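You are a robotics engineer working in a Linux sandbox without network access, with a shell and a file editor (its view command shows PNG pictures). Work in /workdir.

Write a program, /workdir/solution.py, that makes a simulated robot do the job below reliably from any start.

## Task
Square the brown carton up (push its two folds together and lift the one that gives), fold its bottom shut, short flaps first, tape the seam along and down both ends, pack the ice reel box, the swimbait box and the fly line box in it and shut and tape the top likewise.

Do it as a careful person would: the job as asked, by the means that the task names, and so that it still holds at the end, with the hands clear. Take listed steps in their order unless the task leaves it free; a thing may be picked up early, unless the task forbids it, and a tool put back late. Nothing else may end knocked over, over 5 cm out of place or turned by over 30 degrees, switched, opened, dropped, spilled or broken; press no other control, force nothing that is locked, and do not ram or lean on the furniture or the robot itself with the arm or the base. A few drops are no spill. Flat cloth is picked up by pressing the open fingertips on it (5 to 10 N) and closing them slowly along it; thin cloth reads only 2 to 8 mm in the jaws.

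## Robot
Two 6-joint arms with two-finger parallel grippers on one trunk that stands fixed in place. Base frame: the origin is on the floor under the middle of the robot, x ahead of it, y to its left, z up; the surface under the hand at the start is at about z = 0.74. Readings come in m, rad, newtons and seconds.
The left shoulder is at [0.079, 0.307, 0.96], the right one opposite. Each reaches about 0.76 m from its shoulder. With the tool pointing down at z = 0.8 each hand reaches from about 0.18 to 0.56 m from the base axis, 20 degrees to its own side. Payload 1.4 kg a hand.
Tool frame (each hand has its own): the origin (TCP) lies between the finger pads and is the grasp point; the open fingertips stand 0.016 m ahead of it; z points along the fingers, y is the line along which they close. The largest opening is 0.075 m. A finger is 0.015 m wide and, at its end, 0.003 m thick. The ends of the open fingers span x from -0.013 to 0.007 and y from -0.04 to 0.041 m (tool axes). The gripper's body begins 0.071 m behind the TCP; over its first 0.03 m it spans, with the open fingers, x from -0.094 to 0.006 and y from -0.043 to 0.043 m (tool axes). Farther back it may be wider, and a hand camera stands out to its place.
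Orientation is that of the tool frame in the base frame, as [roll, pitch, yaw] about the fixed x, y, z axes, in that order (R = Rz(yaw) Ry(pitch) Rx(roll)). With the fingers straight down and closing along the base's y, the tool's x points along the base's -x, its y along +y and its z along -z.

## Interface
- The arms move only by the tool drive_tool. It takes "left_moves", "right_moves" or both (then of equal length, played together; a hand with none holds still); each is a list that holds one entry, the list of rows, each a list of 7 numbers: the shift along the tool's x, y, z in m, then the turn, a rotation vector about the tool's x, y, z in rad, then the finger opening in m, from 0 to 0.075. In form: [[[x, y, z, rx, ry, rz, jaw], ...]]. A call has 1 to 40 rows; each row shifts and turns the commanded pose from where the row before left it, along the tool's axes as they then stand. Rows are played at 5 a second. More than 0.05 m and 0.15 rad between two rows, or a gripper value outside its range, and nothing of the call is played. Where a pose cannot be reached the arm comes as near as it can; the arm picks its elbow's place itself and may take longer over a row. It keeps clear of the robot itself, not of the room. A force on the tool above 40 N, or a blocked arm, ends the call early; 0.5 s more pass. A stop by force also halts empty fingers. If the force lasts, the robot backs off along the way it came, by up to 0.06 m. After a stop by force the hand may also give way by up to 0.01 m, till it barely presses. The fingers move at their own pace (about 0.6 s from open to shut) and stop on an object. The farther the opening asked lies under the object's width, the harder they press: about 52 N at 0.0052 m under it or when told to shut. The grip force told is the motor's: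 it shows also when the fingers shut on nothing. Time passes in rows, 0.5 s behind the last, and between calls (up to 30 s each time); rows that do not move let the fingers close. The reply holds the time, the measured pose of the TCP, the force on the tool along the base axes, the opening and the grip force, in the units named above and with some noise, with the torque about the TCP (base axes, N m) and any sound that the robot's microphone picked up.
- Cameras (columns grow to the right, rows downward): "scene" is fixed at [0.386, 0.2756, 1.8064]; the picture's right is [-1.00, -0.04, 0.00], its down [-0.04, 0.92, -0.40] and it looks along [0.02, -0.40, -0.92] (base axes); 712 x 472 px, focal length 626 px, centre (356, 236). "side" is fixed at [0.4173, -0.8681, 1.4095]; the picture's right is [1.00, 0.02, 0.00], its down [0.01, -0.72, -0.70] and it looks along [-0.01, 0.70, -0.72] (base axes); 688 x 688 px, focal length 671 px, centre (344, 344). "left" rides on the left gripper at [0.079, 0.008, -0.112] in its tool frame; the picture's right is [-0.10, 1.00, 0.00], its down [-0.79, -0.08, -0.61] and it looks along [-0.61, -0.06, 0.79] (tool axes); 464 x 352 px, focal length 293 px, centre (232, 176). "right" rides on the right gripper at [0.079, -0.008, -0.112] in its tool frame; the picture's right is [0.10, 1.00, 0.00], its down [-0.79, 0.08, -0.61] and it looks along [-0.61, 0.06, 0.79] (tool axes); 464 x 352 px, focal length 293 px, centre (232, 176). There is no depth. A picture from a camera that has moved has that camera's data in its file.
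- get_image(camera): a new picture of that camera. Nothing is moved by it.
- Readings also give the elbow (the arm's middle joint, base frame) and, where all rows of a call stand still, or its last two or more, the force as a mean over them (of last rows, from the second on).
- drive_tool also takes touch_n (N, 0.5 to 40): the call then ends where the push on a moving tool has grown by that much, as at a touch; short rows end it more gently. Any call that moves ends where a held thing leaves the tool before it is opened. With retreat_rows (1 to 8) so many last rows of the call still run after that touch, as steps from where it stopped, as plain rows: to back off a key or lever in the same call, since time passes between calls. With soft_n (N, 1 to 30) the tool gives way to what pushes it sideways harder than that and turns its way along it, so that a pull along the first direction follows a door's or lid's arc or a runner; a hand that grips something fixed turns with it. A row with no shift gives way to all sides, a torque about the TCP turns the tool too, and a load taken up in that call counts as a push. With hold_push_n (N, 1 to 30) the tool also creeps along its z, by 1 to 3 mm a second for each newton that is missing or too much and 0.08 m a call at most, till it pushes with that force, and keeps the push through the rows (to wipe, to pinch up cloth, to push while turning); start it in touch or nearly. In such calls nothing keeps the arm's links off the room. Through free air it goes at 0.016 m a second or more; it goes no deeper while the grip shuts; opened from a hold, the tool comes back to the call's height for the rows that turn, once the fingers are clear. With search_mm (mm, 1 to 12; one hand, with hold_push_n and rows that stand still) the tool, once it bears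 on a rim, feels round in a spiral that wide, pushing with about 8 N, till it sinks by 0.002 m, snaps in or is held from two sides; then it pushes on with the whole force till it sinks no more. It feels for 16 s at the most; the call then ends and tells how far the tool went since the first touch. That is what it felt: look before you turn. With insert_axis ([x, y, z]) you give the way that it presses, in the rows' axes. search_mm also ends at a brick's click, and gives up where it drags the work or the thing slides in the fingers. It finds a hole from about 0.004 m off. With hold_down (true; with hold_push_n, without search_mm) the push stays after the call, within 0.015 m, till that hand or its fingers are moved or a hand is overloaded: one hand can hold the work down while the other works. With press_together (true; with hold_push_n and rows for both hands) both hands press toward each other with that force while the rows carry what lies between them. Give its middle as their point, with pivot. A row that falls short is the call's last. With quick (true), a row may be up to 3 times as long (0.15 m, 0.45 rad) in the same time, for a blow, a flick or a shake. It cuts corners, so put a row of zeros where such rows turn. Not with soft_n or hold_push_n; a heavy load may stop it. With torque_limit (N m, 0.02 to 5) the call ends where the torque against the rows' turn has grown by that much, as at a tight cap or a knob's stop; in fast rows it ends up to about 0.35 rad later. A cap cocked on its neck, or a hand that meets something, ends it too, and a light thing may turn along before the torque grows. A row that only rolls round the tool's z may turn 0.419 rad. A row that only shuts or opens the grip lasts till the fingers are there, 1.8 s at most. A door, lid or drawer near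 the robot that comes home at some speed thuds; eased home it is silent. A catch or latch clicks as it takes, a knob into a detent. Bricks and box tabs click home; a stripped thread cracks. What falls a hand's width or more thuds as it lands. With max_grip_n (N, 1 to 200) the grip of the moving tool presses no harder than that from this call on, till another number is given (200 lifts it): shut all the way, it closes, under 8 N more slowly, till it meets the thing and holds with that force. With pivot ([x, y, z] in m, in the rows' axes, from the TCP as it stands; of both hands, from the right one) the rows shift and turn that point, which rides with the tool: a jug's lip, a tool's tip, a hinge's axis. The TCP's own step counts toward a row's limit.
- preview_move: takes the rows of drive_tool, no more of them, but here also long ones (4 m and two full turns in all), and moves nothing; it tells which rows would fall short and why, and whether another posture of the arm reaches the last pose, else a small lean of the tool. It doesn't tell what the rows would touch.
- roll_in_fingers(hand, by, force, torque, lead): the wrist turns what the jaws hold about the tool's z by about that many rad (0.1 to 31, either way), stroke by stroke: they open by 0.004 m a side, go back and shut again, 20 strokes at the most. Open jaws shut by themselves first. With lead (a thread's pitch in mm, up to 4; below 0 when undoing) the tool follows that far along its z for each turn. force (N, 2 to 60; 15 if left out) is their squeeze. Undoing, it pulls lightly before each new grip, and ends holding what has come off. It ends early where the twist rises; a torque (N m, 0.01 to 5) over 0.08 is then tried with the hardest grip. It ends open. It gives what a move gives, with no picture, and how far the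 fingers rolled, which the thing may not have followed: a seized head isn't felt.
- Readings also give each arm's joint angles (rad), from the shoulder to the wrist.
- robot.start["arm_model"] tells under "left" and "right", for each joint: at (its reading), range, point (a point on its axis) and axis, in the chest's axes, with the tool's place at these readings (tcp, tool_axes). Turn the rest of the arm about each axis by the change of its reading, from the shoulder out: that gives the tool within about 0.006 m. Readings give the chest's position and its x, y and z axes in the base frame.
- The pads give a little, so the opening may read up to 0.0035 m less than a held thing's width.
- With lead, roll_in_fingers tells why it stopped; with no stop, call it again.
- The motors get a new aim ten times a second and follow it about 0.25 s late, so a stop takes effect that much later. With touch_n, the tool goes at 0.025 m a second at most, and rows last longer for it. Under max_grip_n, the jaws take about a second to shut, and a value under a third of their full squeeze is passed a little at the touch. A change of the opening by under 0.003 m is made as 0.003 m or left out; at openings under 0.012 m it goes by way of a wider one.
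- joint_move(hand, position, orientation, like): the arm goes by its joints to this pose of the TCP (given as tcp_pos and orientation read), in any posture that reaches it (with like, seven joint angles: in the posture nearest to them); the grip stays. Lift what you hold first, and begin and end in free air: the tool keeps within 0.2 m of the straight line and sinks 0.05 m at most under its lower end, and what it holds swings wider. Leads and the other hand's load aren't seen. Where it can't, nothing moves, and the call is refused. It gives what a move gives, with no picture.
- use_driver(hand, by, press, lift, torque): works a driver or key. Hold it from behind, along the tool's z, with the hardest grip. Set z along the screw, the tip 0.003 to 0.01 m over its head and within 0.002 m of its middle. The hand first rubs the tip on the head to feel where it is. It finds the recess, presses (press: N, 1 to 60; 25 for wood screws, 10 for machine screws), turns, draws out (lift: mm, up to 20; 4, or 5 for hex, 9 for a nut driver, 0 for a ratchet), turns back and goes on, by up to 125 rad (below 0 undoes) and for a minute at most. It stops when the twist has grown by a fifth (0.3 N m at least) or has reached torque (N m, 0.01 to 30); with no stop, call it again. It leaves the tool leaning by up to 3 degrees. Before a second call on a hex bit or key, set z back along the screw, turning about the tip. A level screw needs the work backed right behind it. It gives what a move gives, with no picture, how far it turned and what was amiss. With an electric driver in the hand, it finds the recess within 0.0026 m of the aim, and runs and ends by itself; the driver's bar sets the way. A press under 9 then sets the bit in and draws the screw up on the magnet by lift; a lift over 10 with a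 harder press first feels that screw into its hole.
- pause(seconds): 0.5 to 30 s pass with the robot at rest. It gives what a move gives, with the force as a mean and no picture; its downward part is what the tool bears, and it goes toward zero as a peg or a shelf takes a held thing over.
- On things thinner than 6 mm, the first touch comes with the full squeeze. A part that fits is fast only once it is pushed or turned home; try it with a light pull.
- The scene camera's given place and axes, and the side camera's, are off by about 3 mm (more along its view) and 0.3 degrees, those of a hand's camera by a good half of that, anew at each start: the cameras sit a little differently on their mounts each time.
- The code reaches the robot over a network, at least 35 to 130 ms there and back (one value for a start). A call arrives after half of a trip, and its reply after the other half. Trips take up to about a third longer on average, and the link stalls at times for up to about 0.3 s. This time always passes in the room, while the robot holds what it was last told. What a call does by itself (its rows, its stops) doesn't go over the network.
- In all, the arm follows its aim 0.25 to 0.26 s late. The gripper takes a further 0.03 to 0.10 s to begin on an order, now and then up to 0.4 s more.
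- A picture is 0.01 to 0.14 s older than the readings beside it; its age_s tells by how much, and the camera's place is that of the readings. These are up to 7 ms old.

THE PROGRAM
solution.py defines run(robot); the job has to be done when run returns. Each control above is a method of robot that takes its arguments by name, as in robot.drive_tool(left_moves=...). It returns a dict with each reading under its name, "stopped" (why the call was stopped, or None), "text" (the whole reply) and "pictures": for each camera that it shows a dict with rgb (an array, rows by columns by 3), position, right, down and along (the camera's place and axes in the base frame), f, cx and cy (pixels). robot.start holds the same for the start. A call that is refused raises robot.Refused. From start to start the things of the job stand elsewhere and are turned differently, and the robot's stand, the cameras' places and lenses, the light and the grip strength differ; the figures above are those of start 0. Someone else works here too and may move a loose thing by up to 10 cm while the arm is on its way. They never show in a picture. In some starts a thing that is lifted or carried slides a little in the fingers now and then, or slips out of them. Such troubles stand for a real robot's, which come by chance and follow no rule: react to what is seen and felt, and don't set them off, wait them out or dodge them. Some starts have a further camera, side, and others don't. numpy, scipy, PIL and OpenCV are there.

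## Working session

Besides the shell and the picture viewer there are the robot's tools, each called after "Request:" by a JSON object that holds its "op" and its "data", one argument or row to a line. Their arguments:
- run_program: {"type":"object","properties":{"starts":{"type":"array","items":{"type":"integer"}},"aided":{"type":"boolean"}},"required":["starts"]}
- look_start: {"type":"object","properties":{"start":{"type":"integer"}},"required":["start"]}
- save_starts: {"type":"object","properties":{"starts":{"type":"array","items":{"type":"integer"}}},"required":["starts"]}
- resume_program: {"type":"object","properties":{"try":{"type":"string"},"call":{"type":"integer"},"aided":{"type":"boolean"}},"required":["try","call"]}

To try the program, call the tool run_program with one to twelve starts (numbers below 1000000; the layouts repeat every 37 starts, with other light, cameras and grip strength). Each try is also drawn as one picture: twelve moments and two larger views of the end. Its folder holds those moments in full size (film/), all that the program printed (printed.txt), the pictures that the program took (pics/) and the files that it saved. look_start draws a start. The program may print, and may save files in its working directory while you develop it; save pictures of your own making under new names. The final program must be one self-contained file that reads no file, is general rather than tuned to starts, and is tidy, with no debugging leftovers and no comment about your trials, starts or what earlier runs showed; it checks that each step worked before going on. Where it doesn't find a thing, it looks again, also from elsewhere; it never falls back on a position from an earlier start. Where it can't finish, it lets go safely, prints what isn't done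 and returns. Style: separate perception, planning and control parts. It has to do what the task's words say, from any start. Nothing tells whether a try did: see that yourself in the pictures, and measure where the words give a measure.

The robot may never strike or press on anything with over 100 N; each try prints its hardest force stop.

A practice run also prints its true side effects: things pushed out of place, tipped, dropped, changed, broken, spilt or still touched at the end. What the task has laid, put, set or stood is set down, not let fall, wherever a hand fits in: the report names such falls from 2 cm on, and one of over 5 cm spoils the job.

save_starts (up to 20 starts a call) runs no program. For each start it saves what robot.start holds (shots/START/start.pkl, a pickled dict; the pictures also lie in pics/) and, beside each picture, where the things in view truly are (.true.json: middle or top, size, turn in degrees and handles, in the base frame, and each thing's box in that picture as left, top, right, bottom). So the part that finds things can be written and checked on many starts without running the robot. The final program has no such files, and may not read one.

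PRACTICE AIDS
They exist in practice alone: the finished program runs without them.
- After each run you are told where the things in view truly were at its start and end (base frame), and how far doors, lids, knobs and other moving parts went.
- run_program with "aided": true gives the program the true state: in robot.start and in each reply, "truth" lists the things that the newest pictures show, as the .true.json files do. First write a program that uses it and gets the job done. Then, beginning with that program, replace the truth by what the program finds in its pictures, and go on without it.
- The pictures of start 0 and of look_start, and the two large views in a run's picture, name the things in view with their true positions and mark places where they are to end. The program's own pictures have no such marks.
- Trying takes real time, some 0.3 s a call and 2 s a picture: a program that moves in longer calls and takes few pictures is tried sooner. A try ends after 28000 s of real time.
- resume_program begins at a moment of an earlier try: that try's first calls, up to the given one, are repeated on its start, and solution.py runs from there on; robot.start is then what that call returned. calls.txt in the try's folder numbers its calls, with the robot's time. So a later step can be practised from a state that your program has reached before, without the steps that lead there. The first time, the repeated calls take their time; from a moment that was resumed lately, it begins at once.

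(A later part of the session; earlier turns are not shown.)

View /workdir/v/a.jpg

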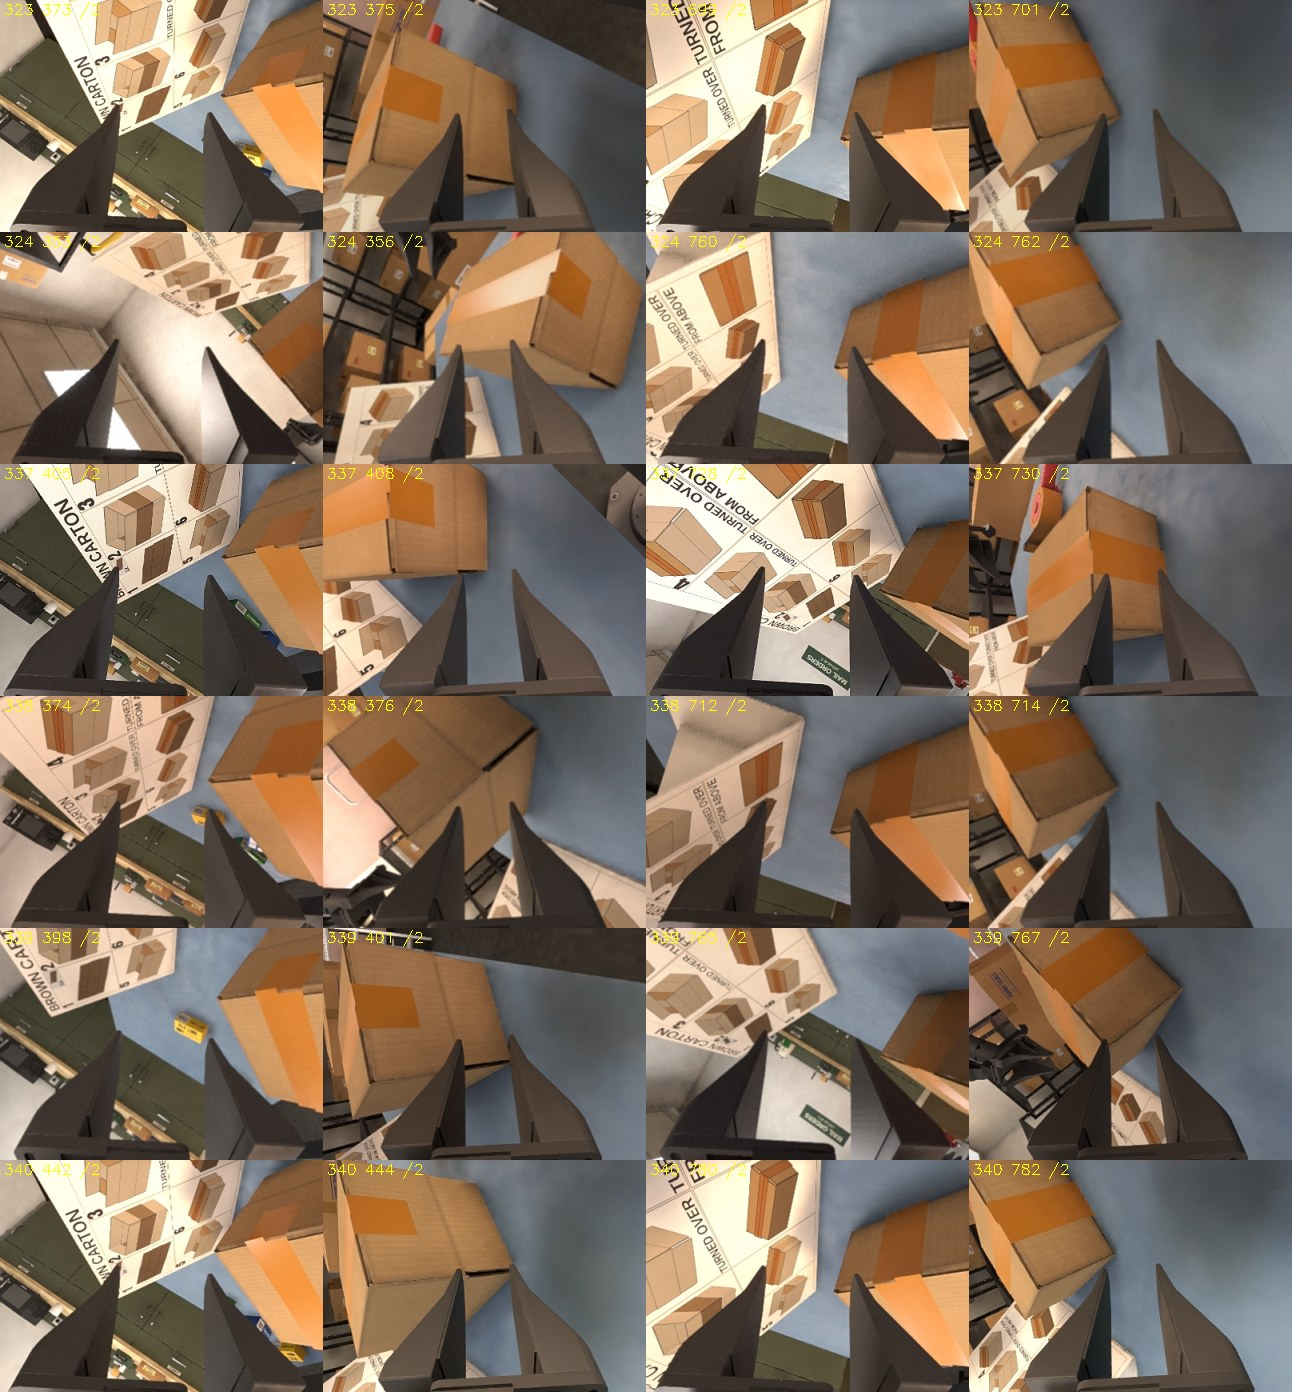

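Request:
{"op": "run_program", "data": {
  "starts": [247,248,249,250,252,253,254,255,257,258,262,265]
}}

```text
start 247: the program ran to its end; ended at 1418 s after 860 calls; force stops 0; side effects: none; picture: runs/121_start247/film.png
truly, at the start (base frame, m): ice reel box middle [0.379, 0.107, 0.76], turned -167.0 degrees; brown carton inside top [0.288, -0.109, 0.818], turned -71.0 degrees; swimbait box middle [0.554, 0.142, 0.755], turned 85.0 degrees; fly line box middle [0.411, 0.234, 0.757], turned -142.0 degrees; brown carton left wall middle [0.319, -0.061, 0.748], turned to 2.0 degrees (shut 90.0, open 0.0); brown carton left bottom flap middle [0.239, -0.089, 0.748], turned to 0.0 degrees (shut 90.0, open 0.0); brown carton front bottom flap middle [0.247, -0.123, 0.742], turned to 0.0 degrees (shut 90.0, open 0.0); brown carton left top flap middle [0.399, -0.033, 0.748], turned to 0.0 degrees (shut 90.0, open 0.0); brown carton front top flap middle [0.415, -0.065, 0.742], turned to 0.0 degrees (shut 90.0, open 0.0); brown carton back wall middle [0.379, -0.236, 0.751], turned to 178.0 degrees (shut 90.0, open 0.0); brown carton back bottom flap middle [0.295, -0.265, 0.751], turned to 0.0 degrees (shut 90.0, open 0.0); brown carton back top flap middle [0.463, -0.207, 0.751], turned to 0.0 degrees (shut 90.0, open 0.0); brown carton right wall middle [0.391, -0.269, 0.744], turned to 2.0 degrees (shut 90.0, open 0.0); brown carton right bottom flap middle [0.31, -0.297, 0.744], turned to -0.0 degrees (shut 90.0, open 0.0); brown carton right top flap middle [0.471, -0.242, 0.744], turned to -0.0 degrees (shut 90.0, open 0.0); red tape gun middle [0.414, -0.496, 0.769], turned 10.0 degrees
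truly, at the end (base frame, m): brown carton middle [0.484, -0.143, 0.792], turned -39.0 degrees; fly line box middle [0.45, -0.181, 0.806], turned 49.0 degrees; brown carton back top flap middle [0.391, -0.266, 0.881], turned to -0.8 degrees (shut 90.0, open 0.0); brown carton back wall middle [0.392, -0.266, 0.792], turned to 92.6 degrees (shut 90.0, open 0.0); red tape gun middle [0.427, -0.503, 0.769], turned 36.0 degrees; brown carton left top flap middle [0.351, -0.134, 0.877], turned to -0.0 degrees (shut 90.0, open 0.0); brown carton right top flap middle [0.495, -0.253, 0.848], turned to 76.9 degrees (shut 90.0, open 0.0); brown carton front top flap middle [0.483, -0.143, 0.881], turned to 0.4 degrees (shut 90.0, open 0.0)
truly, parts that move: brown carton left wall turns from 90 (shut) to 0 (open) degrees: 2 at the start, 2 to 135 on the way, 87.4 at the end; brown carton left bottom flap turns from 90 (shut) to 0 (open) degrees: 0 at the start, -5.4 to 146.1 on the way, 89.7 at the end; brown carton front bottom flap turns from 90 (shut) to 0 (open) degrees: 0 at the start, 0 to 90.3 on the way, 90 at the end; brown carton left top flap turns from 90 (shut) to 0 (open) degrees: 0 at the start, 0 to 0 on the way, -0 at the end; brown carton front top flap turns from 90 (shut) to 0 (open) degrees: 0 at the start, -1.1 to 6.2 on the way, 0.4 at the end; brown carton back wall turns from 90 (shut) to 0 (open) degrees: 178 at the start, 45 to 178 on the way, 92.6 at the end; brown carton back bottom flap turns from 90 (shut) to 0 (open) degrees: 0 at the start, -0.1 to 90.3 on the way, 90 at the end; brown carton back top flap turns from 90 (shut) to 0 (open) degrees: 0 at the start, -1.3 to 3.8 on the way, -0.8 at the end
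trying again: the grip has missed the swimbait box
trying again: the tape has parted
trying again: the tape has parted
trying again: the fly line box has slipped out of the fingers
Giving up: too many attempts have failed. Not done: folding the top's short flaps, folding the top's long flaps, taping the top, putting the tape gun back.

start 248: the program ran to its end; ended at 1164 s after 691 calls; force stops 0; side effects: none; picture: runs/121_start248/film.png
truly, at the start (base frame, m): brown carton middle [0.41, -0.18, 0.742], turned -101.0 degrees; ice reel box middle [0.309, 0.175, 0.76], turned 73.0 degrees; brown carton inside top [0.366, -0.171, 0.818], turned -101.0 degrees; swimbait box middle [0.257, -0.04, 0.755], turned -105.0 degrees; fly line box middle [0.534, 0.068, 0.757], turned 28.0 degrees; brown carton back wall middle [0.381, -0.327, 0.751], turned to 178.0 degrees (shut 90.0, open 0.0); brown carton back bottom flap middle [0.294, -0.31, 0.751], turned to 0.0 degrees (shut 90.0, open 0.0); brown carton right wall middle [0.374, -0.362, 0.744], turned to 2.0 degrees (shut 90.0, open 0.0); brown carton right bottom flap middle [0.291, -0.345, 0.744], turned to -0.0 degrees (shut 90.0, open 0.0); brown carton back top flap middle [0.468, -0.344, 0.751], turned to 0.0 degrees (shut 90.0, open 0.0); brown carton right top flap middle [0.458, -0.378, 0.744], turned to -0.0 degrees (shut 90.0, open 0.0); brown carton front bottom flap middle [0.322, -0.163, 0.742], turned to 0.0 degrees (shut 90.0, open 0.0); brown carton left wall middle [0.416, -0.145, 0.748], turned to 2.0 degrees (shut 90.0, open 0.0); brown carton left bottom flap middle [0.333, -0.129, 0.748], turned to 0.0 degrees (shut 90.0, open 0.0); brown carton front top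 flap middle [0.497, -0.197, 0.742], turned to 0.0 degrees (shut 90.0, open 0.0); brown carton left top flap middle [0.5, -0.162, 0.748], turned to 0.0 degrees (shut 90.0, open 0.0)
truly, at the end (base frame, m): brown carton middle [0.471, -0.12, 0.792], turned -41.0 degrees; brown carton back top flap middle [0.4, -0.211, 0.843], turned to 90.3 degrees (shut 90.0, open 0.0); brown carton back wall middle [0.375, -0.24, 0.792], turned to 92.5 degrees (shut 90.0, open 0.0); brown carton right top flap middle [0.477, -0.229, 0.839], turned to 90.1 degrees (shut 90.0, open 0.0); brown carton left top flap middle [0.368, -0.13, 0.839], turned to 90.0 degrees (shut 90.0, open 0.0); brown carton front top flap middle [0.446, -0.149, 0.843], turned to 90.3 degrees (shut 90.0, open 0.0); red tape gun middle [0.365, -0.598, 0.769], turned 11.0 degrees; brown carton right wall middle [0.507, -0.253, 0.792], turned to 87.5 degrees (shut 90.0, open 0.0); brown carton back bottom flap middle [0.4, -0.211, 0.742], turned to 90.0 degrees (shut 90.0, open 0.0); brown carton left wall middle [0.338, -0.106, 0.792], turned to 87.5 degrees (shut 90.0, open 0.0)
truly, parts that move: brown carton back wall turns from 90 (shut) to 0 (open) degrees: 178 at the start, 45 to 178 on the way, 92.5 at the end; brown carton back bottom flap turns from 90 (shut) to 0 (open) degrees: 0 at the start, 0 to 90.3 on the way, 90 at the end; brown carton right wall turns from 90 (shut) to 0 (open) degrees: 2 at the start, 2 to 135 on the way, 87.5 at the end; brown carton right bottom flap turns from 90 (shut) to 0 (open) degrees: -0 at the start, -0 to 147.5 on the way, 89.7 at the end; brown carton back top flap turns from 90 (shut) to 0 (open) degrees: 0 at the start, -1.2 to 90.3 on the way, 90.3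 at the end; brown carton right top flap turns from 90 (shut) to 0 (open) degrees: -0 at the start, -5.5 to 146.6 on the way, 90.1 at the end; brown carton front bottom flap turns from 90 (shut) to 0 (open) degrees: 0 at the start, -1.5 to 90.3 on the way, 90 at the end; brown carton left wall turns from 90 (shut) to 0 (open) degrees: 2 at the start, 2 to 135 on the way, 87.5 at the end
trying again: the swimbait box is not where it was
The carton is packed and taped shut.

start 249: the program ran to its end; ended at 1205 s after 695 calls; force stops 0; side effects: none; picture: runs/121_start249/film.png
truly, at the start (base frame, m): brown carton middle [0.353, -0.176, 0.742], turned -71.0 degrees; ice reel box middle [0.3, 0.076, 0.76], turned 117.0 degrees; brown carton inside top [0.311, -0.191, 0.818], turned -71.0 degrees; swimbait box middle [0.458, 0.057, 0.755], turned 52.0 degrees; fly line box middle [0.409, 0.209, 0.757], turned -147.0 degrees; brown carton front bottom flap middle [0.269, -0.205, 0.742], turned to 0.0 degrees (shut 90.0, open 0.0); brown carton left bottom flap middle [0.261, -0.171, 0.748], turned to 0.0 degrees (shut 90.0, open 0.0); brown carton left wall middle [0.341, -0.143, 0.748], turned to 2.0 degrees (shut 90.0, open 0.0); brown carton back bottom flap middle [0.319, -0.347, 0.751], turned to 0.0 degrees (shut 90.0, open 0.0); brown carton back wall middle [0.403, -0.317, 0.751], turned to 178.0 degrees (shut 90.0, open 0.0); brown carton left top flap middle [0.421, -0.114, 0.748], turned to 0.0 degrees (shut 90.0, open 0.0); brown carton front top flap middle [0.437, -0.146, 0.742], turned to 0.0 degrees (shut 90.0, open 0.0); brown carton right bottom flap middle [0.334, -0.379, 0.744], turned to -0.0 degrees (shut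 90.0, open 0.0); brown carton right wall middle [0.414, -0.351, 0.744], turned to 2.0 degrees (shut 90.0, open 0.0); brown carton back top flap middle [0.486, -0.288, 0.751], turned to 0.0 degrees (shut 90.0, open 0.0); red tape gun middle [0.414, -0.546, 0.769], turned 10.0 degrees
truly, at the end (base frame, m): brown carton middle [0.475, -0.122, 0.792], turned -45.0 degrees; red tape gun middle [0.412, -0.543, 0.769], turned 10.0 degrees; brown carton back wall middle [0.37, -0.234, 0.792], turned to 92.5 degrees (shut 90.0, open 0.0); brown carton back top flap middle [0.397, -0.207, 0.843], turned to 90.3 degrees (shut 90.0, open 0.0); brown carton right top flap middle [0.473, -0.231, 0.839], turned to 90.1 degrees (shut 90.0, open 0.0); brown carton right wall middle [0.501, -0.258, 0.792], turned to 87.5 degrees (shut 90.0, open 0.0); brown carton back bottom flap middle [0.397, -0.207, 0.742], turned to 90.0 degrees (shut 90.0, open 0.0); brown carton left top flap middle [0.371, -0.124, 0.839], turned to 90.0 degrees (shut 90.0, open 0.0); brown carton front top flap middle [0.447, -0.149, 0.843], turned to 90.3 degrees (shut 90.0, open 0.0); brown carton left wall middle [0.343, -0.098, 0.792], turned to 87.5 degrees (shut 90.0, open 0.0); brown carton front bottom flap middle [0.447, -0.149, 0.742], turned to 90.0 degrees (shut 90.0, open 0.0)
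truly, parts that move: brown carton front bottom flap turns from 90 (shut) to 0 (open) degrees: 0 at the start, -0.4 to 90.4 on the way, 90 at the end; brown carton left bottom flap turns from 90 (shut) to 0 (open) degrees: 0 at the start, -5.2 to 147.4 on the way, 89.7 at the end; brown carton left wall turns from 90 (shut) to 0 (open) degrees: 2 at the start, 2 to 135 on the way, 87.5 at the end; brown carton back bottom flap turns from 90 (shut) to 0 (open) degrees: 0 at the start, -0.7 to 90.3 on the way, 90 at the end; brown carton back wall turns from 90 (shut) to 0 (open) degrees: 178 at the start, 45 to 178 on the way, 92.5 at the end; brown carton left top flap turns from 90 (shut) to 0 (open) degrees: 0 at the start, 0 to 143.8 on the way, 90 at the end; brown carton front top flap turns from 90 (shut) to 0 (open) degrees: 0 at the start, -0.9 to 90.3 on the way, 90.3 at the end; brown carton right bottom flap turns from 90 (shut) to 0 (open) degrees: -0 at the start, -0 to 149.2 on the way, 89.7 at the end
trying again: the swimbait box is not where it was
The carton is packed and taped shut.

start 250: the program ran to its end; ended at 260 s after 169 calls; force stops 0; side effects: none; picture: runs/121_start250/film.png
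truly, at the start (base frame, m): brown carton middle [0.307, -0.014, 0.742], turned -86.0 degrees; ice reel box middle [0.363, 0.247, 0.76], turned -10.0 degrees; brown carton inside top [0.263, -0.017, 0.818], turned -86.0 degrees; swimbait box middle [0.582, 0.224, 0.755], turned -98.0 degrees; fly line box middle [0.471, 0.29, 0.757], turned 97.0 degrees; brown carton back wall middle [0.317, -0.164, 0.751], turned to 178.0 degrees (shut 90.0, open 0.0); brown carton back top flap middle [0.406, -0.158, 0.751], turned to 0.0 degrees (shut 90.0, open 0.0); brown carton left wall middle [0.305, 0.021, 0.748], turned to 2.0 degrees (shut 90.0, open 0.0); brown carton front top flap middle [0.396, -0.008, 0.742], turned to 0.0 degrees (shut 90.0, open 0.0); brown carton right wall middle [0.32, -0.199, 0.744], turned to 2.0 degrees (shut 90.0, open 0.0); brown carton back bottom flap middle [0.229, -0.17, 0.751], turned to 0.0 degrees (shut 90.0, open 0.0); brown carton left top flap middle [0.389, 0.027, 0.748], turned to 0.0 degrees (shut 90.0, open 0.0); brown carton front bottom flap middle [0.218, -0.02, 0.742], turned to 0.0 degrees (shut 90.0, open 0.0); brown carton right top flap middle [0.404, -0.193, 0.744], turned to -0.0 degrees (shut 90.0, open 0.0); brown carton left bottom flap middle [0.22, 0.015, 0.748], turned to 0.0 degrees (shut 90.0, open 0.0); brown carton right bottom flap middle [0.235, -0.205, 0.744], turned to -0.0 degrees (shut 90.0, open 0.0)
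truly, at the end (base frame, m): ice reel box middle [0.363, 0.247, 0.76], turned -10.0 degrees; swimbait box middle [0.582, 0.224, 0.755], turned -98.0 degrees; fly line box middle [0.471, 0.29, 0.757], turned 97.0 degrees; brown carton back wall middle [0.384, -0.111, 0.876], turned to 119.3 degrees (shut 90.0, open 0.0); brown carton back bottom flap middle [0.296, -0.098, 0.876], turned to 0.0 degrees (shut 90.0, open 0.0); brown carton right wall middle [0.373, -0.185, 0.808], turned to 60.7 degrees (shut 90.0, open 0.0); brown carton right bottom flap middle [0.289, -0.172, 0.808], turned to -0.0 degrees (shut 90.0, open 0.0); brown carton back top flap middle [0.471, -0.124, 0.876], turned to 0.0 degrees (shut 90.0, open 0.0); red tape gun middle [0.414, -0.396, 0.769], turned 10.0 degrees; brown carton right top flap middle [0.457, -0.197, 0.808], turned to -0.0 degrees (shut 90.0, open 0.0); brown carton left bottom flap middle [0.321, 0.048, 0.81], turned to 0.0 degrees (shut 90.0, open 0.0)
truly, parts that move: brown carton back wall turns from 90 (shut) to 0 (open) degrees: 178 at the start, 45 to 178 on the way, 119.3 at the end; brown carton back top flap turns from 90 (shut) to 0 (open) degrees: 0 at the start, 0 to 0 on the way, 0 at the end; brown carton left wall turns from 90 (shut) to 0 (open) degrees: 2 at the start, 2 to 135 on the way, 60.7 at the end; brown carton front top flap turns from 90 (shut) to 0 (open) degrees: 0 at the start, 0 to 0.5 on the way, 0.5 at the end; brown carton right wall turns from 90 (shut) to 0 (open) degrees: 2 at the start, 2 to 135 on the way, 60.7 at the end; brown carton back bottom flap turns from 90 (shut) to 0 (open) degrees: 0 at the start, 0 to 0 on the way, 0 at the end; brown carton left top flap turns from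 90 (shut) to 0 (open) degrees: 0 at the start, 0 to 0 on the way, 0 at the end; brown carton front bottom flap turns from 90 (shut) to 0 (open) degrees: 0 at the start, 0 to 0 on the way, 0 at the end
trying again: the arms find no way to move the carton
trying again: the arms find no way to move the carton
trying again: the arms find no way to move the carton
trying again: the arms find no way to move the carton
trying again: the arms find no way to move the carton
trying again: the arms find no way to move the carton
Giving up: too many attempts have failed. Not done: standing the carton bottom up, folding the bottom's short flaps, folding the bottom's long flaps, taping the bottom, turning the carton over, packing the ice reel box, packing the swimbait box, packing the fly line box, folding the top's short flaps, folding the top's long flaps, taping the top, putting the tape gun back.

start 252: the program ran to its end; ended at 1229 s after 744 calls; force stops 0; side effects: none; picture: runs/121_start252/film.png
truly, at the start (base frame, m): brown carton middle [0.417, -0.142, 0.742], turned -68.0 degrees; ice reel box middle [0.37, 0.036, 0.76], turned -176.0 degrees; brown carton inside top [0.376, -0.159, 0.818], turned -68.0 degrees; swimbait box middle [0.33, 0.151, 0.755], turned 127.0 degrees; fly line box middle [0.546, 0.108, 0.757], turned 106.0 degrees; brown carton back bottom flap middle [0.391, -0.314, 0.751], turned to 0.0 degrees (shut 90.0, open 0.0); brown carton right bottom flap middle [0.408, -0.345, 0.744], turned to -0.0 degrees (shut 90.0, open 0.0); brown carton back wall middle [0.474, -0.281, 0.751], turned to 178.0 degrees (shut 90.0, open 0.0); brown carton front bottom flap middle [0.335, -0.175, 0.742], turned to 0.0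 degrees (shut 90.0, open 0.0); brown carton left bottom flap middle [0.325, -0.141, 0.748], turned to 0.0 degrees (shut 90.0, open 0.0); brown carton right wall middle [0.487, -0.314, 0.744], turned to 2.0 degrees (shut 90.0, open 0.0); brown carton left wall middle [0.404, -0.109, 0.748], turned to 2.0 degrees (shut 90.0, open 0.0); brown carton back top flap middle [0.556, -0.247, 0.751], turned to 0.0 degrees (shut 90.0, open 0.0); brown carton right top flap middle [0.566, -0.281, 0.744], turned to -0.0 degrees (shut 90.0, open 0.0); brown carton front top flap middle [0.5, -0.109, 0.742], turned to 0.0 degrees (shut 90.0, open 0.0); brown carton left top flap middle [0.483, -0.078, 0.748], turned to 0.0 degrees (shut 90.0, open 0.0)
truly, at the end (base frame, m): brown carton middle [0.463, -0.115, 0.792], turned -39.0 degrees; brown carton back top flap middle [0.393, -0.207, 0.843], turned to 90.3 degrees (shut 90.0, open 0.0); red tape gun middle [0.409, -0.547, 0.769], turned 9.0 degrees; brown carton back wall middle [0.369, -0.237, 0.792], turned to 91.6 degrees (shut 90.0, open 0.0); brown carton right top flap middle [0.473, -0.223, 0.839], turned to 90.2 degrees (shut 90.0, open 0.0); brown carton left top flap middle [0.359, -0.129, 0.839], turned to 90.0 degrees (shut 90.0, open 0.0); brown carton right wall middle [0.503, -0.246, 0.792], turned to 88.4 degrees (shut 90.0, open 0.0); brown carton front top flap middle [0.439, -0.144, 0.843], turned to 90.3 degrees (shut 90.0, open 0.0); brown carton back bottom flap middle [0.393, -0.207, 0.742], turned to 90.0 degrees (shut 90.0, open 0.0); brown carton left wall middle [0.329, -0.105, 0.792], turned to 88.4 degrees (shut 90.0, open 0.0)
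truly, parts that move: brown carton back bottom flap turns from 90 (shut) to 0 (open) degrees: 0 at the start, 0 to 90.3 on the way, 90 at the end; brown carton right bottom flap turns from 90 (shut) to 0 (open) degrees: -0 at the start, -0 to 142.5 on the way, 89.7 at the end; brown carton back wall turns from 90 (shut) to 0 (open) degrees: 178 at the start, 45 to 178 on the way, 91.6 at the end; brown carton front bottom flap turns from 90 (shut) to 0 (open) degrees: 0 at the start, -1.5 to 90.3 on the way, 90 at the end; brown carton left bottom flap turns from 90 (shut) to 0 (open) degrees: 0 at the start, -5.2 to 143.4 on the way, 89.7 at the end; brown carton right wall turns from 90 (shut) to 0 (open) degrees: 2 at the start, 2 to 135 on the way, 88.4 at the end; brown carton left wall turns from 90 (shut) to 0 (open) degrees: 2 at the start, 2 to 135 on the way, 88.4 at the end; brown carton back top flap turns from 90 (shut) to 0 (open) degrees: 0 at the start, -1.3 to 90.3 on the way, 90.3 at the end
The carton is packed and taped shut.

start 253: the program ran to its end; ended at 682 s after 411 calls; force stops 2, the hardest at 41 N; side effects: none; picture: runs/121_start253/film.png
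truly, at the start (base frame, m): brown carton middle [0.325, -0.199, 0.742], turned -74.0 degrees; ice reel box middle [0.233, 0.033, 0.76], turned -143.0 degrees; brown carton inside top [0.282, -0.211, 0.818], turned -74.0 degrees; swimbait box middle [0.34, 0.032, 0.755], turned -101.0 degrees; fly line box middle [0.454, 0.037, 0.757], turned -77.0 degrees; brown carton left wall middle [0.315, -0.165, 0.748], turned to 2.0 degrees (shut 90.0, open 0.0); brown carton left top flap middle [0.396, -0.141, 0.748], turned to 0.0 degrees (shut 90.0, open 0.0); brown carton left bottom flap middle [0.233, -0.189, 0.748], turned to 0.0 degrees (shut 90.0, open 0.0); brown carton front bottom flap middle [0.239, -0.224, 0.742], turned to 0.0 degrees (shut 90.0, open 0.0); brown carton back bottom flap middle [0.282, -0.368, 0.751], turned to 0.0 degrees (shut 90.0, open 0.0); brown carton back wall middle [0.367, -0.343, 0.751], turned to 178.0 degrees (shut 90.0, open 0.0); brown carton front top flap middle [0.41, -0.174, 0.742], turned to 0.0 degrees (shut 90.0, open 0.0); brown carton right bottom flap middle [0.295, -0.4, 0.744], turned to -0.0 degrees (shut 90.0, open 0.0); brown carton right wall middle [0.377, -0.376, 0.744], turned to 2.0 degrees (shut 90.0, open 0.0); brown carton back top flap middle [0.452, -0.317, 0.751], turned to 0.0 degrees (shut 90.0, open 0.0); brown carton right top flap middle [0.458, -0.352, 0.744], turned to -0.0 degrees (shut 90.0, open 0.0)
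truly, at the end (base frame, m): brown carton middle [0.445, 0.061, 0.742], turned -105.0 degrees; ice reel box middle [0.345, 0.299, 0.76], turned 157.0 degrees; brown carton inside top [0.402, 0.073, 0.818], turned -105.0 degrees; swimbait box middle [0.494, 0.325, 0.755], turned -11.0 degrees; fly line box middle [0.439, 0.254, 0.757], turned -98.0 degrees; brown carton left bottom flap middle [0.372, 0.118, 0.754], turned to 0.1 degrees (shut 90.0, open 0.0); red tape gun middle [0.364, -0.596, 0.769], turned 10.0 degrees; brown carton front bottom flap middle [0.359, 0.084, 0.742], turned to 0.1 degrees (shut 90.0, open 0.0); brown carton left wall middle [0.454, 0.096, 0.754], turned to 6.8 degrees (shut 90.0, open 0.0)
truly, parts that move: brown carton left wall turns from 90 (shut) to 0 (open) degrees: 2 at the start, 2 to 86.2 on the way, 6.8 at the end; brown carton left top flap turns from 90 (shut) to 0 (open) degrees: 0 at the start, -0.7 to 0.2 on the way, -0.1 at the end; brown carton left bottom flap turns from 90 (shut) to 0 (open) degrees: 0 at the start, -0.4 to 0.1 on the way, 0.1 at the end; brown carton front bottom flap turns from 90 (shut) to 0 (open) degrees: 0 at the start, 0 to 1 on the way, 0.1 at the end; brown carton back bottom flap turns from 90 (shut) to 0 (open) degrees: 0 at the start, 0 to 0.2 on the way, 0.2 at the end; brown carton back wall turns from 90 (shut) to 0 (open) degrees: 178 at the start, 93.8 to 178 on the way, 173.2 at the end; brown carton front top flap turns from 90 (shut) to 0 (open) degrees: 0 at the start, 0 to 1.1 on the way, 0.2 at the end; brown carton right bottom flap turns from 90 (shut) to 0 (open) degrees: -0 at the start, -0 to 0.8 on the way, 0.1 at the end
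trying again: the brown carton is not where it was
trying again: the brown carton is not where it was
trying again: left hand out of reach, approached as far as the arm can: row 10 (row 10: joint 4 at its end (1 is at the shoulder); short by 0.007 m and 0.0 rad)
trying again: right hand out of reach, approached as far as the arm can: row 20 (row 20: the arm can't take that pose from this posture; short by 0.005 m and 0.0 rad)
trying again: stopped in row 3 (right hand): the force on the tool passed its limit at 41 N (the readings are from after the stop); the commanded pose is now the measured one
trying again: the brown carton is not where it was
trying again: stopped in row 3 (right hand): the force on the tool passed its limit at 41 N (the readings are from after the stop); the commanded pose is now the measured one
Giving up: too many attempts have failed. Not done: squaring the carton up, standing the carton bottom up, folding the bottom's short flaps, folding the bottom's long flaps, taping the bottom, turning the carton over, packing the ice reel box, packing the swimbait box, packing the fly line box, folding the top's short flaps, folding the top's long flaps, taping the top, putting the tape gun back.

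start 254: the program ran to its end; ended at 1172 s after 671 calls; force stops 0; side effects: none; picture: runs/121_start254/film.png
truly, at the start (base frame, m): brown carton middle [0.299, -0.189, 0.742], turned -76.0 degrees; ice reel box middle [0.257, 0.108, 0.76], turned -31.0 degrees; brown carton inside top [0.255, -0.2, 0.818], turned -76.0 degrees; swimbait box middle [0.437, 0.033, 0.755], turned -17.0 degrees; fly line box middle [0.391, 0.136, 0.757], turned -99.0 degrees; brown carton back wall middle [0.336, -0.334, 0.751], turned to 178.0 degrees (shut 90.0, open 0.0); brown carton back top flap middle [0.422, -0.312, 0.751], turned to 0.0 degrees (shut 90.0, open 0.0); brown carton right top flap middle [0.427, -0.347, 0.744], turned to -0.0 degrees (shut 90.0, open 0.0); brown carton back bottom flap middle [0.25, -0.356, 0.751], turned to 0.0 degrees (shut 90.0, open 0.0); brown carton front top flap middle [0.385, -0.167, 0.742], turned to 0.0 degrees (shut 90.0, open 0.0); brown carton left wall middle [0.29, -0.155, 0.748], turned to 2.0 degrees (shut 90.0, open 0.0); brown carton left top flap middle [0.372, -0.134, 0.748], turned to 0.0 degrees (shut 90.0, open 0.0); brown carton front bottom flap middle [0.213, -0.211, 0.742], turned to 0.0 degrees (shut 90.0, open 0.0); brown carton left bottom flap middle [0.208, -0.176, 0.748], turned to 0.0 degrees (shut 90.0, open 0.0); red tape gun middle [0.414, -0.596, 0.769], turned 10.0 degrees; carton leaflet middle [0.724, -0.348, 0.873], turned -100.0 degrees
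truly, at the end (base frame, m): brown carton middle [0.466, -0.123, 0.792], turned -39.0 degrees; brown carton back wall middle [0.374, -0.246, 0.792], turned to 92.4 degrees (shut 90.0, open 0.0); brown carton back top flap middle [0.398, -0.216, 0.843], turned to 90.3 degrees (shut 90.0, open 0.0); red tape gun middle [0.413, -0.594, 0.769], turned 11.0 degrees; brown carton right top flap middle [0.476, -0.232, 0.839], turned to 90.1 degrees (shut 90.0, open 0.0); brown carton left top flap middle [0.364, -0.137, 0.839], turned to 90.0 degrees (shut 90.0, open 0.0); brown carton right wall middle [0.507, -0.255, 0.792], turned to 87.6 degrees (shut 90.0, open 0.0); brown carton front top flap middle [0.442, -0.153, 0.843], turned to 90.3 degrees (shut 90.0, open 0.0); brown carton left wall middle [0.333, -0.114, 0.792], turned to 87.6 degrees (shut 90.0, open 0.0); brown carton front bottom flap middle [0.442, -0.153, 0.742], turned to 90.0 degrees (shut 90.0, open 0.0)
truly, parts that move: brown carton back wall turns from 90 (shut) to 0 (open) degrees: 178 at the start, 45 to 178 on the way, 92.4 at the end; brown carton back top flap turns from 90 (shut) to 0 (open) degrees: 0 at the start, -1 to 90.4 on the way, 90.3 at the end; brown carton right top flap turns from 90 (shut) to 0 (open) degrees: -0 at the start, -5.3 to 147.1 on the way, 90.1 at the end; brown carton back bottom flap turns from 90 (shut) to 0 (open) degrees: 0 at the start, 0 to 90.3 on the way, 90 at the end; brown carton front top flap turns from 90 (shut) to 0 (open) degrees: 0 at the start, -0.1 to 90.3 on the way, 90.3 at the end; brown carton left wall turns from 90 (shut) to 0 (open) degrees: 2 at the start, 2 to 135 on the way, 87.6 at the end; brown carton left top flap turns from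 90 (shut) to 0 (open) degrees: 0 at the start, 0 to 143.7 on the way, 90 at the end; brown carton front bottom flap turns from 90 (shut) to 0 (open) degrees: 0 at the start, 0 to 90.3 on the way, 90 at the end
trying again: the fly line box is not where it was
The carton is packed and taped shut.

start 255: the program ran to its end; ended at 1108 s after 648 calls; force stops 0; side effects: none; picture: runs/121_start255/film.png
truly, at the start (base frame, m): ice reel box middle [0.363, 0.174, 0.76], turned 144.0 degrees; brown carton inside top [0.368, -0.101, 0.818], turned -74.0 degrees; swimbait box middle [0.467, 0.174, 0.755], turned -87.0 degrees; fly line box middle [0.579, 0.172, 0.757], turned -174.0 degrees; brown carton front bottom flap middle [0.325, -0.113, 0.742], turned to 0.0 degrees (shut 90.0, open 0.0); brown carton left bottom flap middle [0.319, -0.078, 0.748], turned to 0.0 degrees (shut 90.0, open 0.0); brown carton back bottom flap middle [0.366, -0.257, 0.751], turned to 0.0 degrees (shut 90.0, open 0.0); brown carton left wall middle [0.401, -0.055, 0.748], turned to 2.0 degrees (shut 90.0, open 0.0); brown carton back wall middle [0.452, -0.233, 0.751], turned to 178.0 degrees (shut 90.0, open 0.0); brown carton right bottom flap middle [0.38, -0.29, 0.744], turned to -0.0 degrees (shut 90.0, open 0.0); brown carton right wall middle [0.461, -0.267, 0.744], turned to 2.0 degrees (shut 90.0, open 0.0); brown carton left top flap middle [0.482, -0.032, 0.748], turned to 0.0 degrees (shut 90.0, open 0.0); brown carton front top flap middle [0.496, -0.064, 0.742], turned to 0.0 degrees (shut 90.0, open 0.0); brown carton back top flap middle [0.537, -0.208, 0.751], turned to 0.0 degrees (shut 90.0, open 0.0); brown carton right top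 flap middle [0.543, -0.243, 0.744], turned to -0.0 degrees (shut 90.0, open 0.0)
truly, at the end (base frame, m): brown carton middle [0.473, -0.126, 0.792], turned -42.0 degrees; brown carton back wall middle [0.372, -0.242, 0.792], turned to 91.5 degrees (shut 90.0, open 0.0); brown carton back top flap middle [0.398, -0.213, 0.843], turned to 90.3 degrees (shut 90.0, open 0.0); red tape gun middle [0.466, -0.5, 0.769], turned 10.0 degrees; brown carton right top flap middle [0.476, -0.234, 0.839], turned to 90.0 degrees (shut 90.0, open 0.0); brown carton back bottom flap middle [0.398, -0.213, 0.742], turned to 90.0 degrees (shut 90.0, open 0.0); brown carton right wall middle [0.505, -0.259, 0.792], turned to 88.5 degrees (shut 90.0, open 0.0); brown carton left top flap middle [0.369, -0.133, 0.839], turned to 90.0 degrees (shut 90.0, open 0.0); brown carton front top flap middle [0.447, -0.154, 0.843], turned to 90.3 degrees (shut 90.0, open 0.0); brown carton left wall middle [0.34, -0.108, 0.792], turned to 88.5 degrees (shut 90.0, open 0.0); brown carton front bottom flap middle [0.447, -0.154, 0.742], turned to 90.0 degrees (shut 90.0, open 0.0)
truly, parts that move: brown carton front bottom flap turns from 90 (shut) to 0 (open) degrees: 0 at the start, -1.5 to 90.3 on the way, 90 at the end; brown carton left bottom flap turns from 90 (shut) to 0 (open) degrees: 0 at the start, -5.2 to 143.4 on the way, 89.7 at the end; brown carton back bottom flap turns from 90 (shut) to 0 (open) degrees: 0 at the start, 0 to 90.3 on the way, 90 at the end; brown carton left wall turns from 90 (shut) to 0 (open) degrees: 2 at the start, 2 to 135 on the way, 88.5 at the end; brown carton back wall turns from 90 (shut) to 0 (open) degrees: 178 at the start, 45 to 178 on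 the way, 91.5 at the end; brown carton right bottom flap turns from 90 (shut) to 0 (open) degrees: -0 at the start, -0.4 to 143.7 on the way, 89.7 at the end; brown carton right wall turns from 90 (shut) to 0 (open) degrees: 2 at the start, 2 to 135 on the way, 88.5 at the end; brown carton left top flap turns from 90 (shut) to 0 (open) degrees: 0 at the start, 0 to 143.6 on the way, 90 at the end
The carton is packed and taped shut.

start 257: the program ran to its end; ended at 1170 s after 667 calls; force stops 0; side effects: none; picture: runs/121_start257/film.png
truly, at the start (base frame, m): ice reel box middle [0.439, -0.015, 0.76], turned -160.0 degrees; brown carton inside top [0.485, -0.208, 0.818], turned -106.0 degrees; swimbait box middle [0.505, 0.137, 0.755], turned -147.0 degrees; fly line box middle [0.573, 0.009, 0.757], turned 54.0 degrees; brown carton front bottom flap middle [0.443, -0.196, 0.742], turned to 0.0 degrees (shut 90.0, open 0.0); brown carton back bottom flap middle [0.401, -0.34, 0.751], turned to 0.0 degrees (shut 90.0, open 0.0); brown carton left bottom flap middle [0.456, -0.163, 0.748], turned to 0.0 degrees (shut 90.0, open 0.0); brown carton right bottom flap middle [0.395, -0.375, 0.744], turned to -0.0 degrees (shut 90.0, open 0.0); brown carton left wall middle [0.538, -0.187, 0.748], turned to 2.0 degrees (shut 90.0, open 0.0); brown carton back wall middle [0.486, -0.365, 0.751], turned to 178.0 degrees (shut 90.0, open 0.0); brown carton right wall middle [0.476, -0.399, 0.744], turned to 2.0 degrees (shut 90.0, open 0.0); brown carton left top flap middle [0.62, -0.211, 0.748], turned to 0.0 degrees (shut 90.0, open 0.0); brown carton front top flap middle [0.613, -0.246, 0.742], turned to 0.0 degrees (shut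 90.0, open 0.0); brown carton back top flap middle [0.571, -0.39, 0.751], turned to 0.0 degrees (shut 90.0, open 0.0); brown carton right top flap middle [0.558, -0.422, 0.744], turned to -0.0 degrees (shut 90.0, open 0.0)
truly, at the end (base frame, m): brown carton middle [0.477, -0.128, 0.792], turned -42.0 degrees; red tape gun middle [0.449, -0.605, 0.769], turned 24.0 degrees; brown carton back wall middle [0.379, -0.246, 0.792], turned to 92.4 degrees (shut 90.0, open 0.0); brown carton back top flap middle [0.404, -0.218, 0.843], turned to 90.3 degrees (shut 90.0, open 0.0); brown carton right top flap middle [0.482, -0.237, 0.839], turned to 90.1 degrees (shut 90.0, open 0.0)
truly, parts that move: brown carton front bottom flap turns from 90 (shut) to 0 (open) degrees: 0 at the start, -1.3 to 90.4 on the way, 90 at the end; brown carton back bottom flap turns from 90 (shut) to 0 (open) degrees: 0 at the start, 0 to 90.3 on the way, 90 at the end; brown carton left bottom flap turns from 90 (shut) to 0 (open) degrees: 0 at the start, -5.3 to 147.4 on the way, 89.7 at the end; brown carton right bottom flap turns from 90 (shut) to 0 (open) degrees: -0 at the start, -0 to 148.3 on the way, 89.7 at the end; brown carton left wall turns from 90 (shut) to 0 (open) degrees: 2 at the start, 2 to 135 on the way, 87.6 at the end; brown carton back wall turns from 90 (shut) to 0 (open) degrees: 178 at the start, 45 to 178 on the way, 92.4 at the end; brown carton right wall turns from 90 (shut) to 0 (open) degrees: 2 at the start, 2 to 135 on the way, 87.6 at the end; brown carton left top flap turns from 90 (shut) to 0 (open) degrees: 0 at the start, 0 to 143.7 on the way, 90 at the end
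The carton is packed and taped shut.

start 258: the program ran to its end; ended at 1456 s after 876 calls; force stops 0; side effects: none; picture: runs/121_start258/film.png
truly, at the start (base frame, m): brown carton middle [0.43, -0.064, 0.742], turned -75.0 degrees; ice reel box middle [0.418, 0.186, 0.76], turned -138.0 degrees; brown carton inside top [0.387, -0.076, 0.818], turned -75.0 degrees; swimbait box middle [0.613, 0.108, 0.755], turned 31.0 degrees; fly line box middle [0.633, 0.247, 0.757], turned 118.0 degrees; brown carton back bottom flap middle [0.382, -0.232, 0.751], turned to 0.0 degrees (shut 90.0, open 0.0); brown carton front bottom flap middle [0.344, -0.087, 0.742], turned to 0.0 degrees (shut 90.0, open 0.0); brown carton right bottom flap middle [0.395, -0.265, 0.744], turned to -0.0 degrees (shut 90.0, open 0.0); brown carton left bottom flap middle [0.339, -0.052, 0.748], turned to 0.0 degrees (shut 90.0, open 0.0); brown carton back wall middle [0.468, -0.209, 0.751], turned to 178.0 degrees (shut 90.0, open 0.0); brown carton right wall middle [0.477, -0.244, 0.744], turned to 2.0 degrees (shut 90.0, open 0.0); brown carton left wall middle [0.421, -0.03, 0.748], turned to 2.0 degrees (shut 90.0, open 0.0); brown carton back top flap middle [0.554, -0.187, 0.751], turned to 0.0 degrees (shut 90.0, open 0.0); brown carton front top flap middle [0.516, -0.042, 0.742], turned to 0.0 degrees (shut 90.0, open 0.0); brown carton right top flap middle [0.559, -0.222, 0.744], turned to -0.0 degrees (shut 90.0, open 0.0); brown carton left top flap middle [0.504, -0.009, 0.748], turned to 0.0 degrees (shut 90.0, open 0.0)
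truly, at the end (base frame, m): brown carton middle [0.478, -0.134, 0.792], turned -43.0 degrees; brown carton back wall middle [0.369, -0.242, 0.792], turned to 87.6 degrees (shut 90.0, open 0.0); brown carton back top flap middle [0.395, -0.214, 0.843], turned to 90.3 degrees (shut 90.0, open 0.0); brown carton right top flap middle [0.479, -0.237, 0.839], turned to 90.1 degrees (shut 90.0, open 0.0); red tape gun middle [0.514, -0.448, 0.769], turned 10.0 degrees; brown carton right wall middle [0.505, -0.264, 0.792], turned to 92.4 degrees (shut 90.0, open 0.0); brown carton back bottom flap middle [0.395, -0.214, 0.742], turned to 90.0 degrees (shut 90.0, open 0.0); brown carton left top flap middle [0.369, -0.139, 0.839], turned to 90.1 degrees (shut 90.0, open 0.0); brown carton front top flap middle [0.452, -0.162, 0.843], turned to 90.3 degrees (shut 90.0, open 0.0); brown carton left wall middle [0.342, -0.111, 0.792], turned to 92.4 degrees (shut 90.0, open 0.0)
truly, parts that move: brown carton back bottom flap turns from 90 (shut) to 0 (open) degrees: 0 at the start, 0 to 90.3 on the way, 90 at the end; brown carton front bottom flap turns from 90 (shut) to 0 (open) degrees: 0 at the start, -0.3 to 90.3 on the way, 90 at the end; brown carton right bottom flap turns from 90 (shut) to 0 (open) degrees: -0 at the start, -0.9 to 146.2 on the way, 89.7 at the end; brown carton left bottom flap turns from 90 (shut) to 0 (open) degrees: 0 at the start, -5.2 to 145.6 on the way, 89.7 at the end; brown carton back wall turns from 90 (shut) to 0 (open) degrees: 178 at the start, 45 to 178 on the way, 87.6 at the end; brown carton right wall turns from 90 (shut) to 0 (open) degrees: 2 at the start, 2 to 135 on the way, 92.4 at the end; brown carton left wall turns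 from 90 (shut) to 0 (open) degrees: 2 at the start, 2 to 135 on the way, 92.4 at the end; brown carton back top flap turns from 90 (shut) to 0 (open) degrees: 0 at the start, -3.6 to 90.3 on the way, 90.3 at the end
trying again: the ice reel box has slipped out of the fingers
trying again: the left hand has met something on its way down
trying again: the brown carton is not where it was
trying again: the brown carton is not where it was
The carton is packed and taped shut.

start 262: the program ran to its end; ended at 1190 s after 709 calls; force stops 0; side effects: none; picture: runs/121_start262/film.png
truly, at the start (base frame, m): brown carton middle [0.522, -0.019, 0.742], turned -105.0 degrees; ice reel box middle [0.389, 0.238, 0.76], turned 14.0 degrees; brown carton inside top [0.479, -0.007, 0.818], turned -105.0 degrees; swimbait box middle [0.551, 0.292, 0.755], turned -155.0 degrees; fly line box middle [0.743, 0.189, 0.757], turned 152.0 degrees; brown carton back bottom flap middle [0.396, -0.14, 0.751], turned to 0.0 degrees (shut 90.0, open 0.0); brown carton right bottom flap middle [0.391, -0.175, 0.744], turned to -0.0 degrees (shut 90.0, open 0.0); brown carton front bottom flap middle [0.436, 0.005, 0.742], turned to 0.0 degrees (shut 90.0, open 0.0); brown carton back wall middle [0.482, -0.163, 0.751], turned to 178.0 degrees (shut 90.0, open 0.0); brown carton left bottom flap middle [0.449, 0.038, 0.748], turned to 0.0 degrees (shut 90.0, open 0.0); brown carton right wall middle [0.472, -0.197, 0.744], turned to 2.0 degrees (shut 90.0, open 0.0); brown carton left wall middle [0.531, 0.015, 0.748], turned to 2.0 degrees (shut 90.0, open 0.0); brown carton back top flap middle [0.567, -0.187, 0.751], turned to 0.0 degrees (shut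 90.0, open 0.0); brown carton right top flap middle [0.554, -0.22, 0.744], turned to -0.0 degrees (shut 90.0, open 0.0); brown carton front top flap middle [0.607, -0.042, 0.742], turned to 0.0 degrees (shut 90.0, open 0.0); brown carton left top flap middle [0.613, -0.008, 0.748], turned to 0.0 degrees (shut 90.0, open 0.0)
truly, at the end (base frame, m): brown carton middle [0.471, -0.121, 0.792], turned -40.0 degrees; brown carton back top flap middle [0.402, -0.214, 0.843], turned to 90.3 degrees (shut 90.0, open 0.0); brown carton back wall middle [0.377, -0.243, 0.792], turned to 92.4 degrees (shut 90.0, open 0.0); brown carton right top flap middle [0.48, -0.231, 0.839], turned to 90.2 degrees (shut 90.0, open 0.0); brown carton left top flap middle [0.369, -0.134, 0.839], turned to 90.0 degrees (shut 90.0, open 0.0); brown carton front top flap middle [0.447, -0.151, 0.843], turned to 90.3 degrees (shut 90.0, open 0.0)
truly, parts that move: brown carton back bottom flap turns from 90 (shut) to 0 (open) degrees: 0 at the start, 0 to 90.3 on the way, 90 at the end; brown carton right bottom flap turns from 90 (shut) to 0 (open) degrees: -0 at the start, -0.1 to 148.7 on the way, 89.7 at the end; brown carton front bottom flap turns from 90 (shut) to 0 (open) degrees: 0 at the start, -0.9 to 90.4 on the way, 90 at the end; brown carton back wall turns from 90 (shut) to 0 (open) degrees: 178 at the start, 45 to 178 on the way, 92.4 at the end; brown carton left bottom flap turns from 90 (shut) to 0 (open) degrees: 0 at the start, -5.3 to 148.6 on the way, 89.7 at the end; brown carton right wall turns from 90 (shut) to 0 (open) degrees: 2 at the start, 2 to 135 on the way, 87.6 at the end; brown carton left wall turns from 90 (shut) to 0 (open) degrees: 2 at the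 start, 2 to 135 on the way, 87.6 at the end; brown carton back top flap turns from 90 (shut) to 0 (open) degrees: 0 at the start, -0.9 to 90.4 on the way, 90.3 at the end
The carton is packed and taped shut.

start 265: the program ran to its end; ended at 1315 s after 754 calls; force stops 0; side effects: none; picture: runs/121_start265/film.png
truly, at the start (base frame, m): brown carton middle [0.513, -0.082, 0.742], turned -70.0 degrees; ice reel box middle [0.385, 0.119, 0.76], turned -17.0 degrees; brown carton inside top [0.471, -0.097, 0.818], turned -70.0 degrees; swimbait box middle [0.479, 0.261, 0.755], turned 169.0 degrees; fly line box middle [0.648, 0.121, 0.757], turned -174.0 degrees; brown carton left bottom flap middle [0.421, -0.078, 0.748], turned to 0.0 degrees (shut 90.0, open 0.0); brown carton front bottom flap middle [0.43, -0.113, 0.742], turned to 0.0 degrees (shut 90.0, open 0.0); brown carton left wall middle [0.501, -0.049, 0.748], turned to 2.0 degrees (shut 90.0, open 0.0); brown carton back bottom flap middle [0.481, -0.253, 0.751], turned to 0.0 degrees (shut 90.0, open 0.0); brown carton left top flap middle [0.581, -0.02, 0.748], turned to 0.0 degrees (shut 90.0, open 0.0); brown carton right bottom flap middle [0.497, -0.285, 0.744], turned to -0.0 degrees (shut 90.0, open 0.0); brown carton back wall middle [0.564, -0.223, 0.751], turned to 178.0 degrees (shut 90.0, open 0.0); brown carton front top flap middle [0.597, -0.052, 0.742], turned to 0.0 degrees (shut 90.0, open 0.0); brown carton right wall middle [0.576, -0.256, 0.744], turned to 2.0 degrees (shut 90.0, open 0.0); brown carton back top flap middle [0.648, -0.193, 0.751], turned to 0.0 degrees (shut 90.0, open 0.0); brown carton right top flap middle [0.656, -0.227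, 0.744], turned to -0.0 degrees (shut 90.0, open 0.0)
truly, at the end (base frame, m): brown carton middle [0.469, -0.119, 0.792], turned -39.0 degrees
truly, parts that move: brown carton left bottom flap turns from 90 (shut) to 0 (open) degrees: 0 at the start, -5.4 to 149.6 on the way, 89.7 at the end; brown carton front bottom flap turns from 90 (shut) to 0 (open) degrees: 0 at the start, 0 to 90.3 on the way, 90 at the end; brown carton left wall turns from 90 (shut) to 0 (open) degrees: 2 at the start, 2 to 135 on the way, 87.4 at the end; brown carton back bottom flap turns from 90 (shut) to 0 (open) degrees: 0 at the start, 0 to 90.3 on the way, 90 at the end; brown carton left top flap turns from 90 (shut) to 0 (open) degrees: 0 at the start, 0 to 147.4 on the way, 90.2 at the end; brown carton right bottom flap turns from 90 (shut) to 0 (open) degrees: -0 at the start, -0.8 to 145.6 on the way, 89.7 at the end; brown carton back wall turns from 90 (shut) to 0 (open) degrees: 178 at the start, 45 to 178 on the way, 92.6 at the end; brown carton front top flap turns from 90 (shut) to 0 (open) degrees: 0 at the start, 0 to 90.3 on the way, 90.3 at the end
The carton is packed and taped shut.
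```

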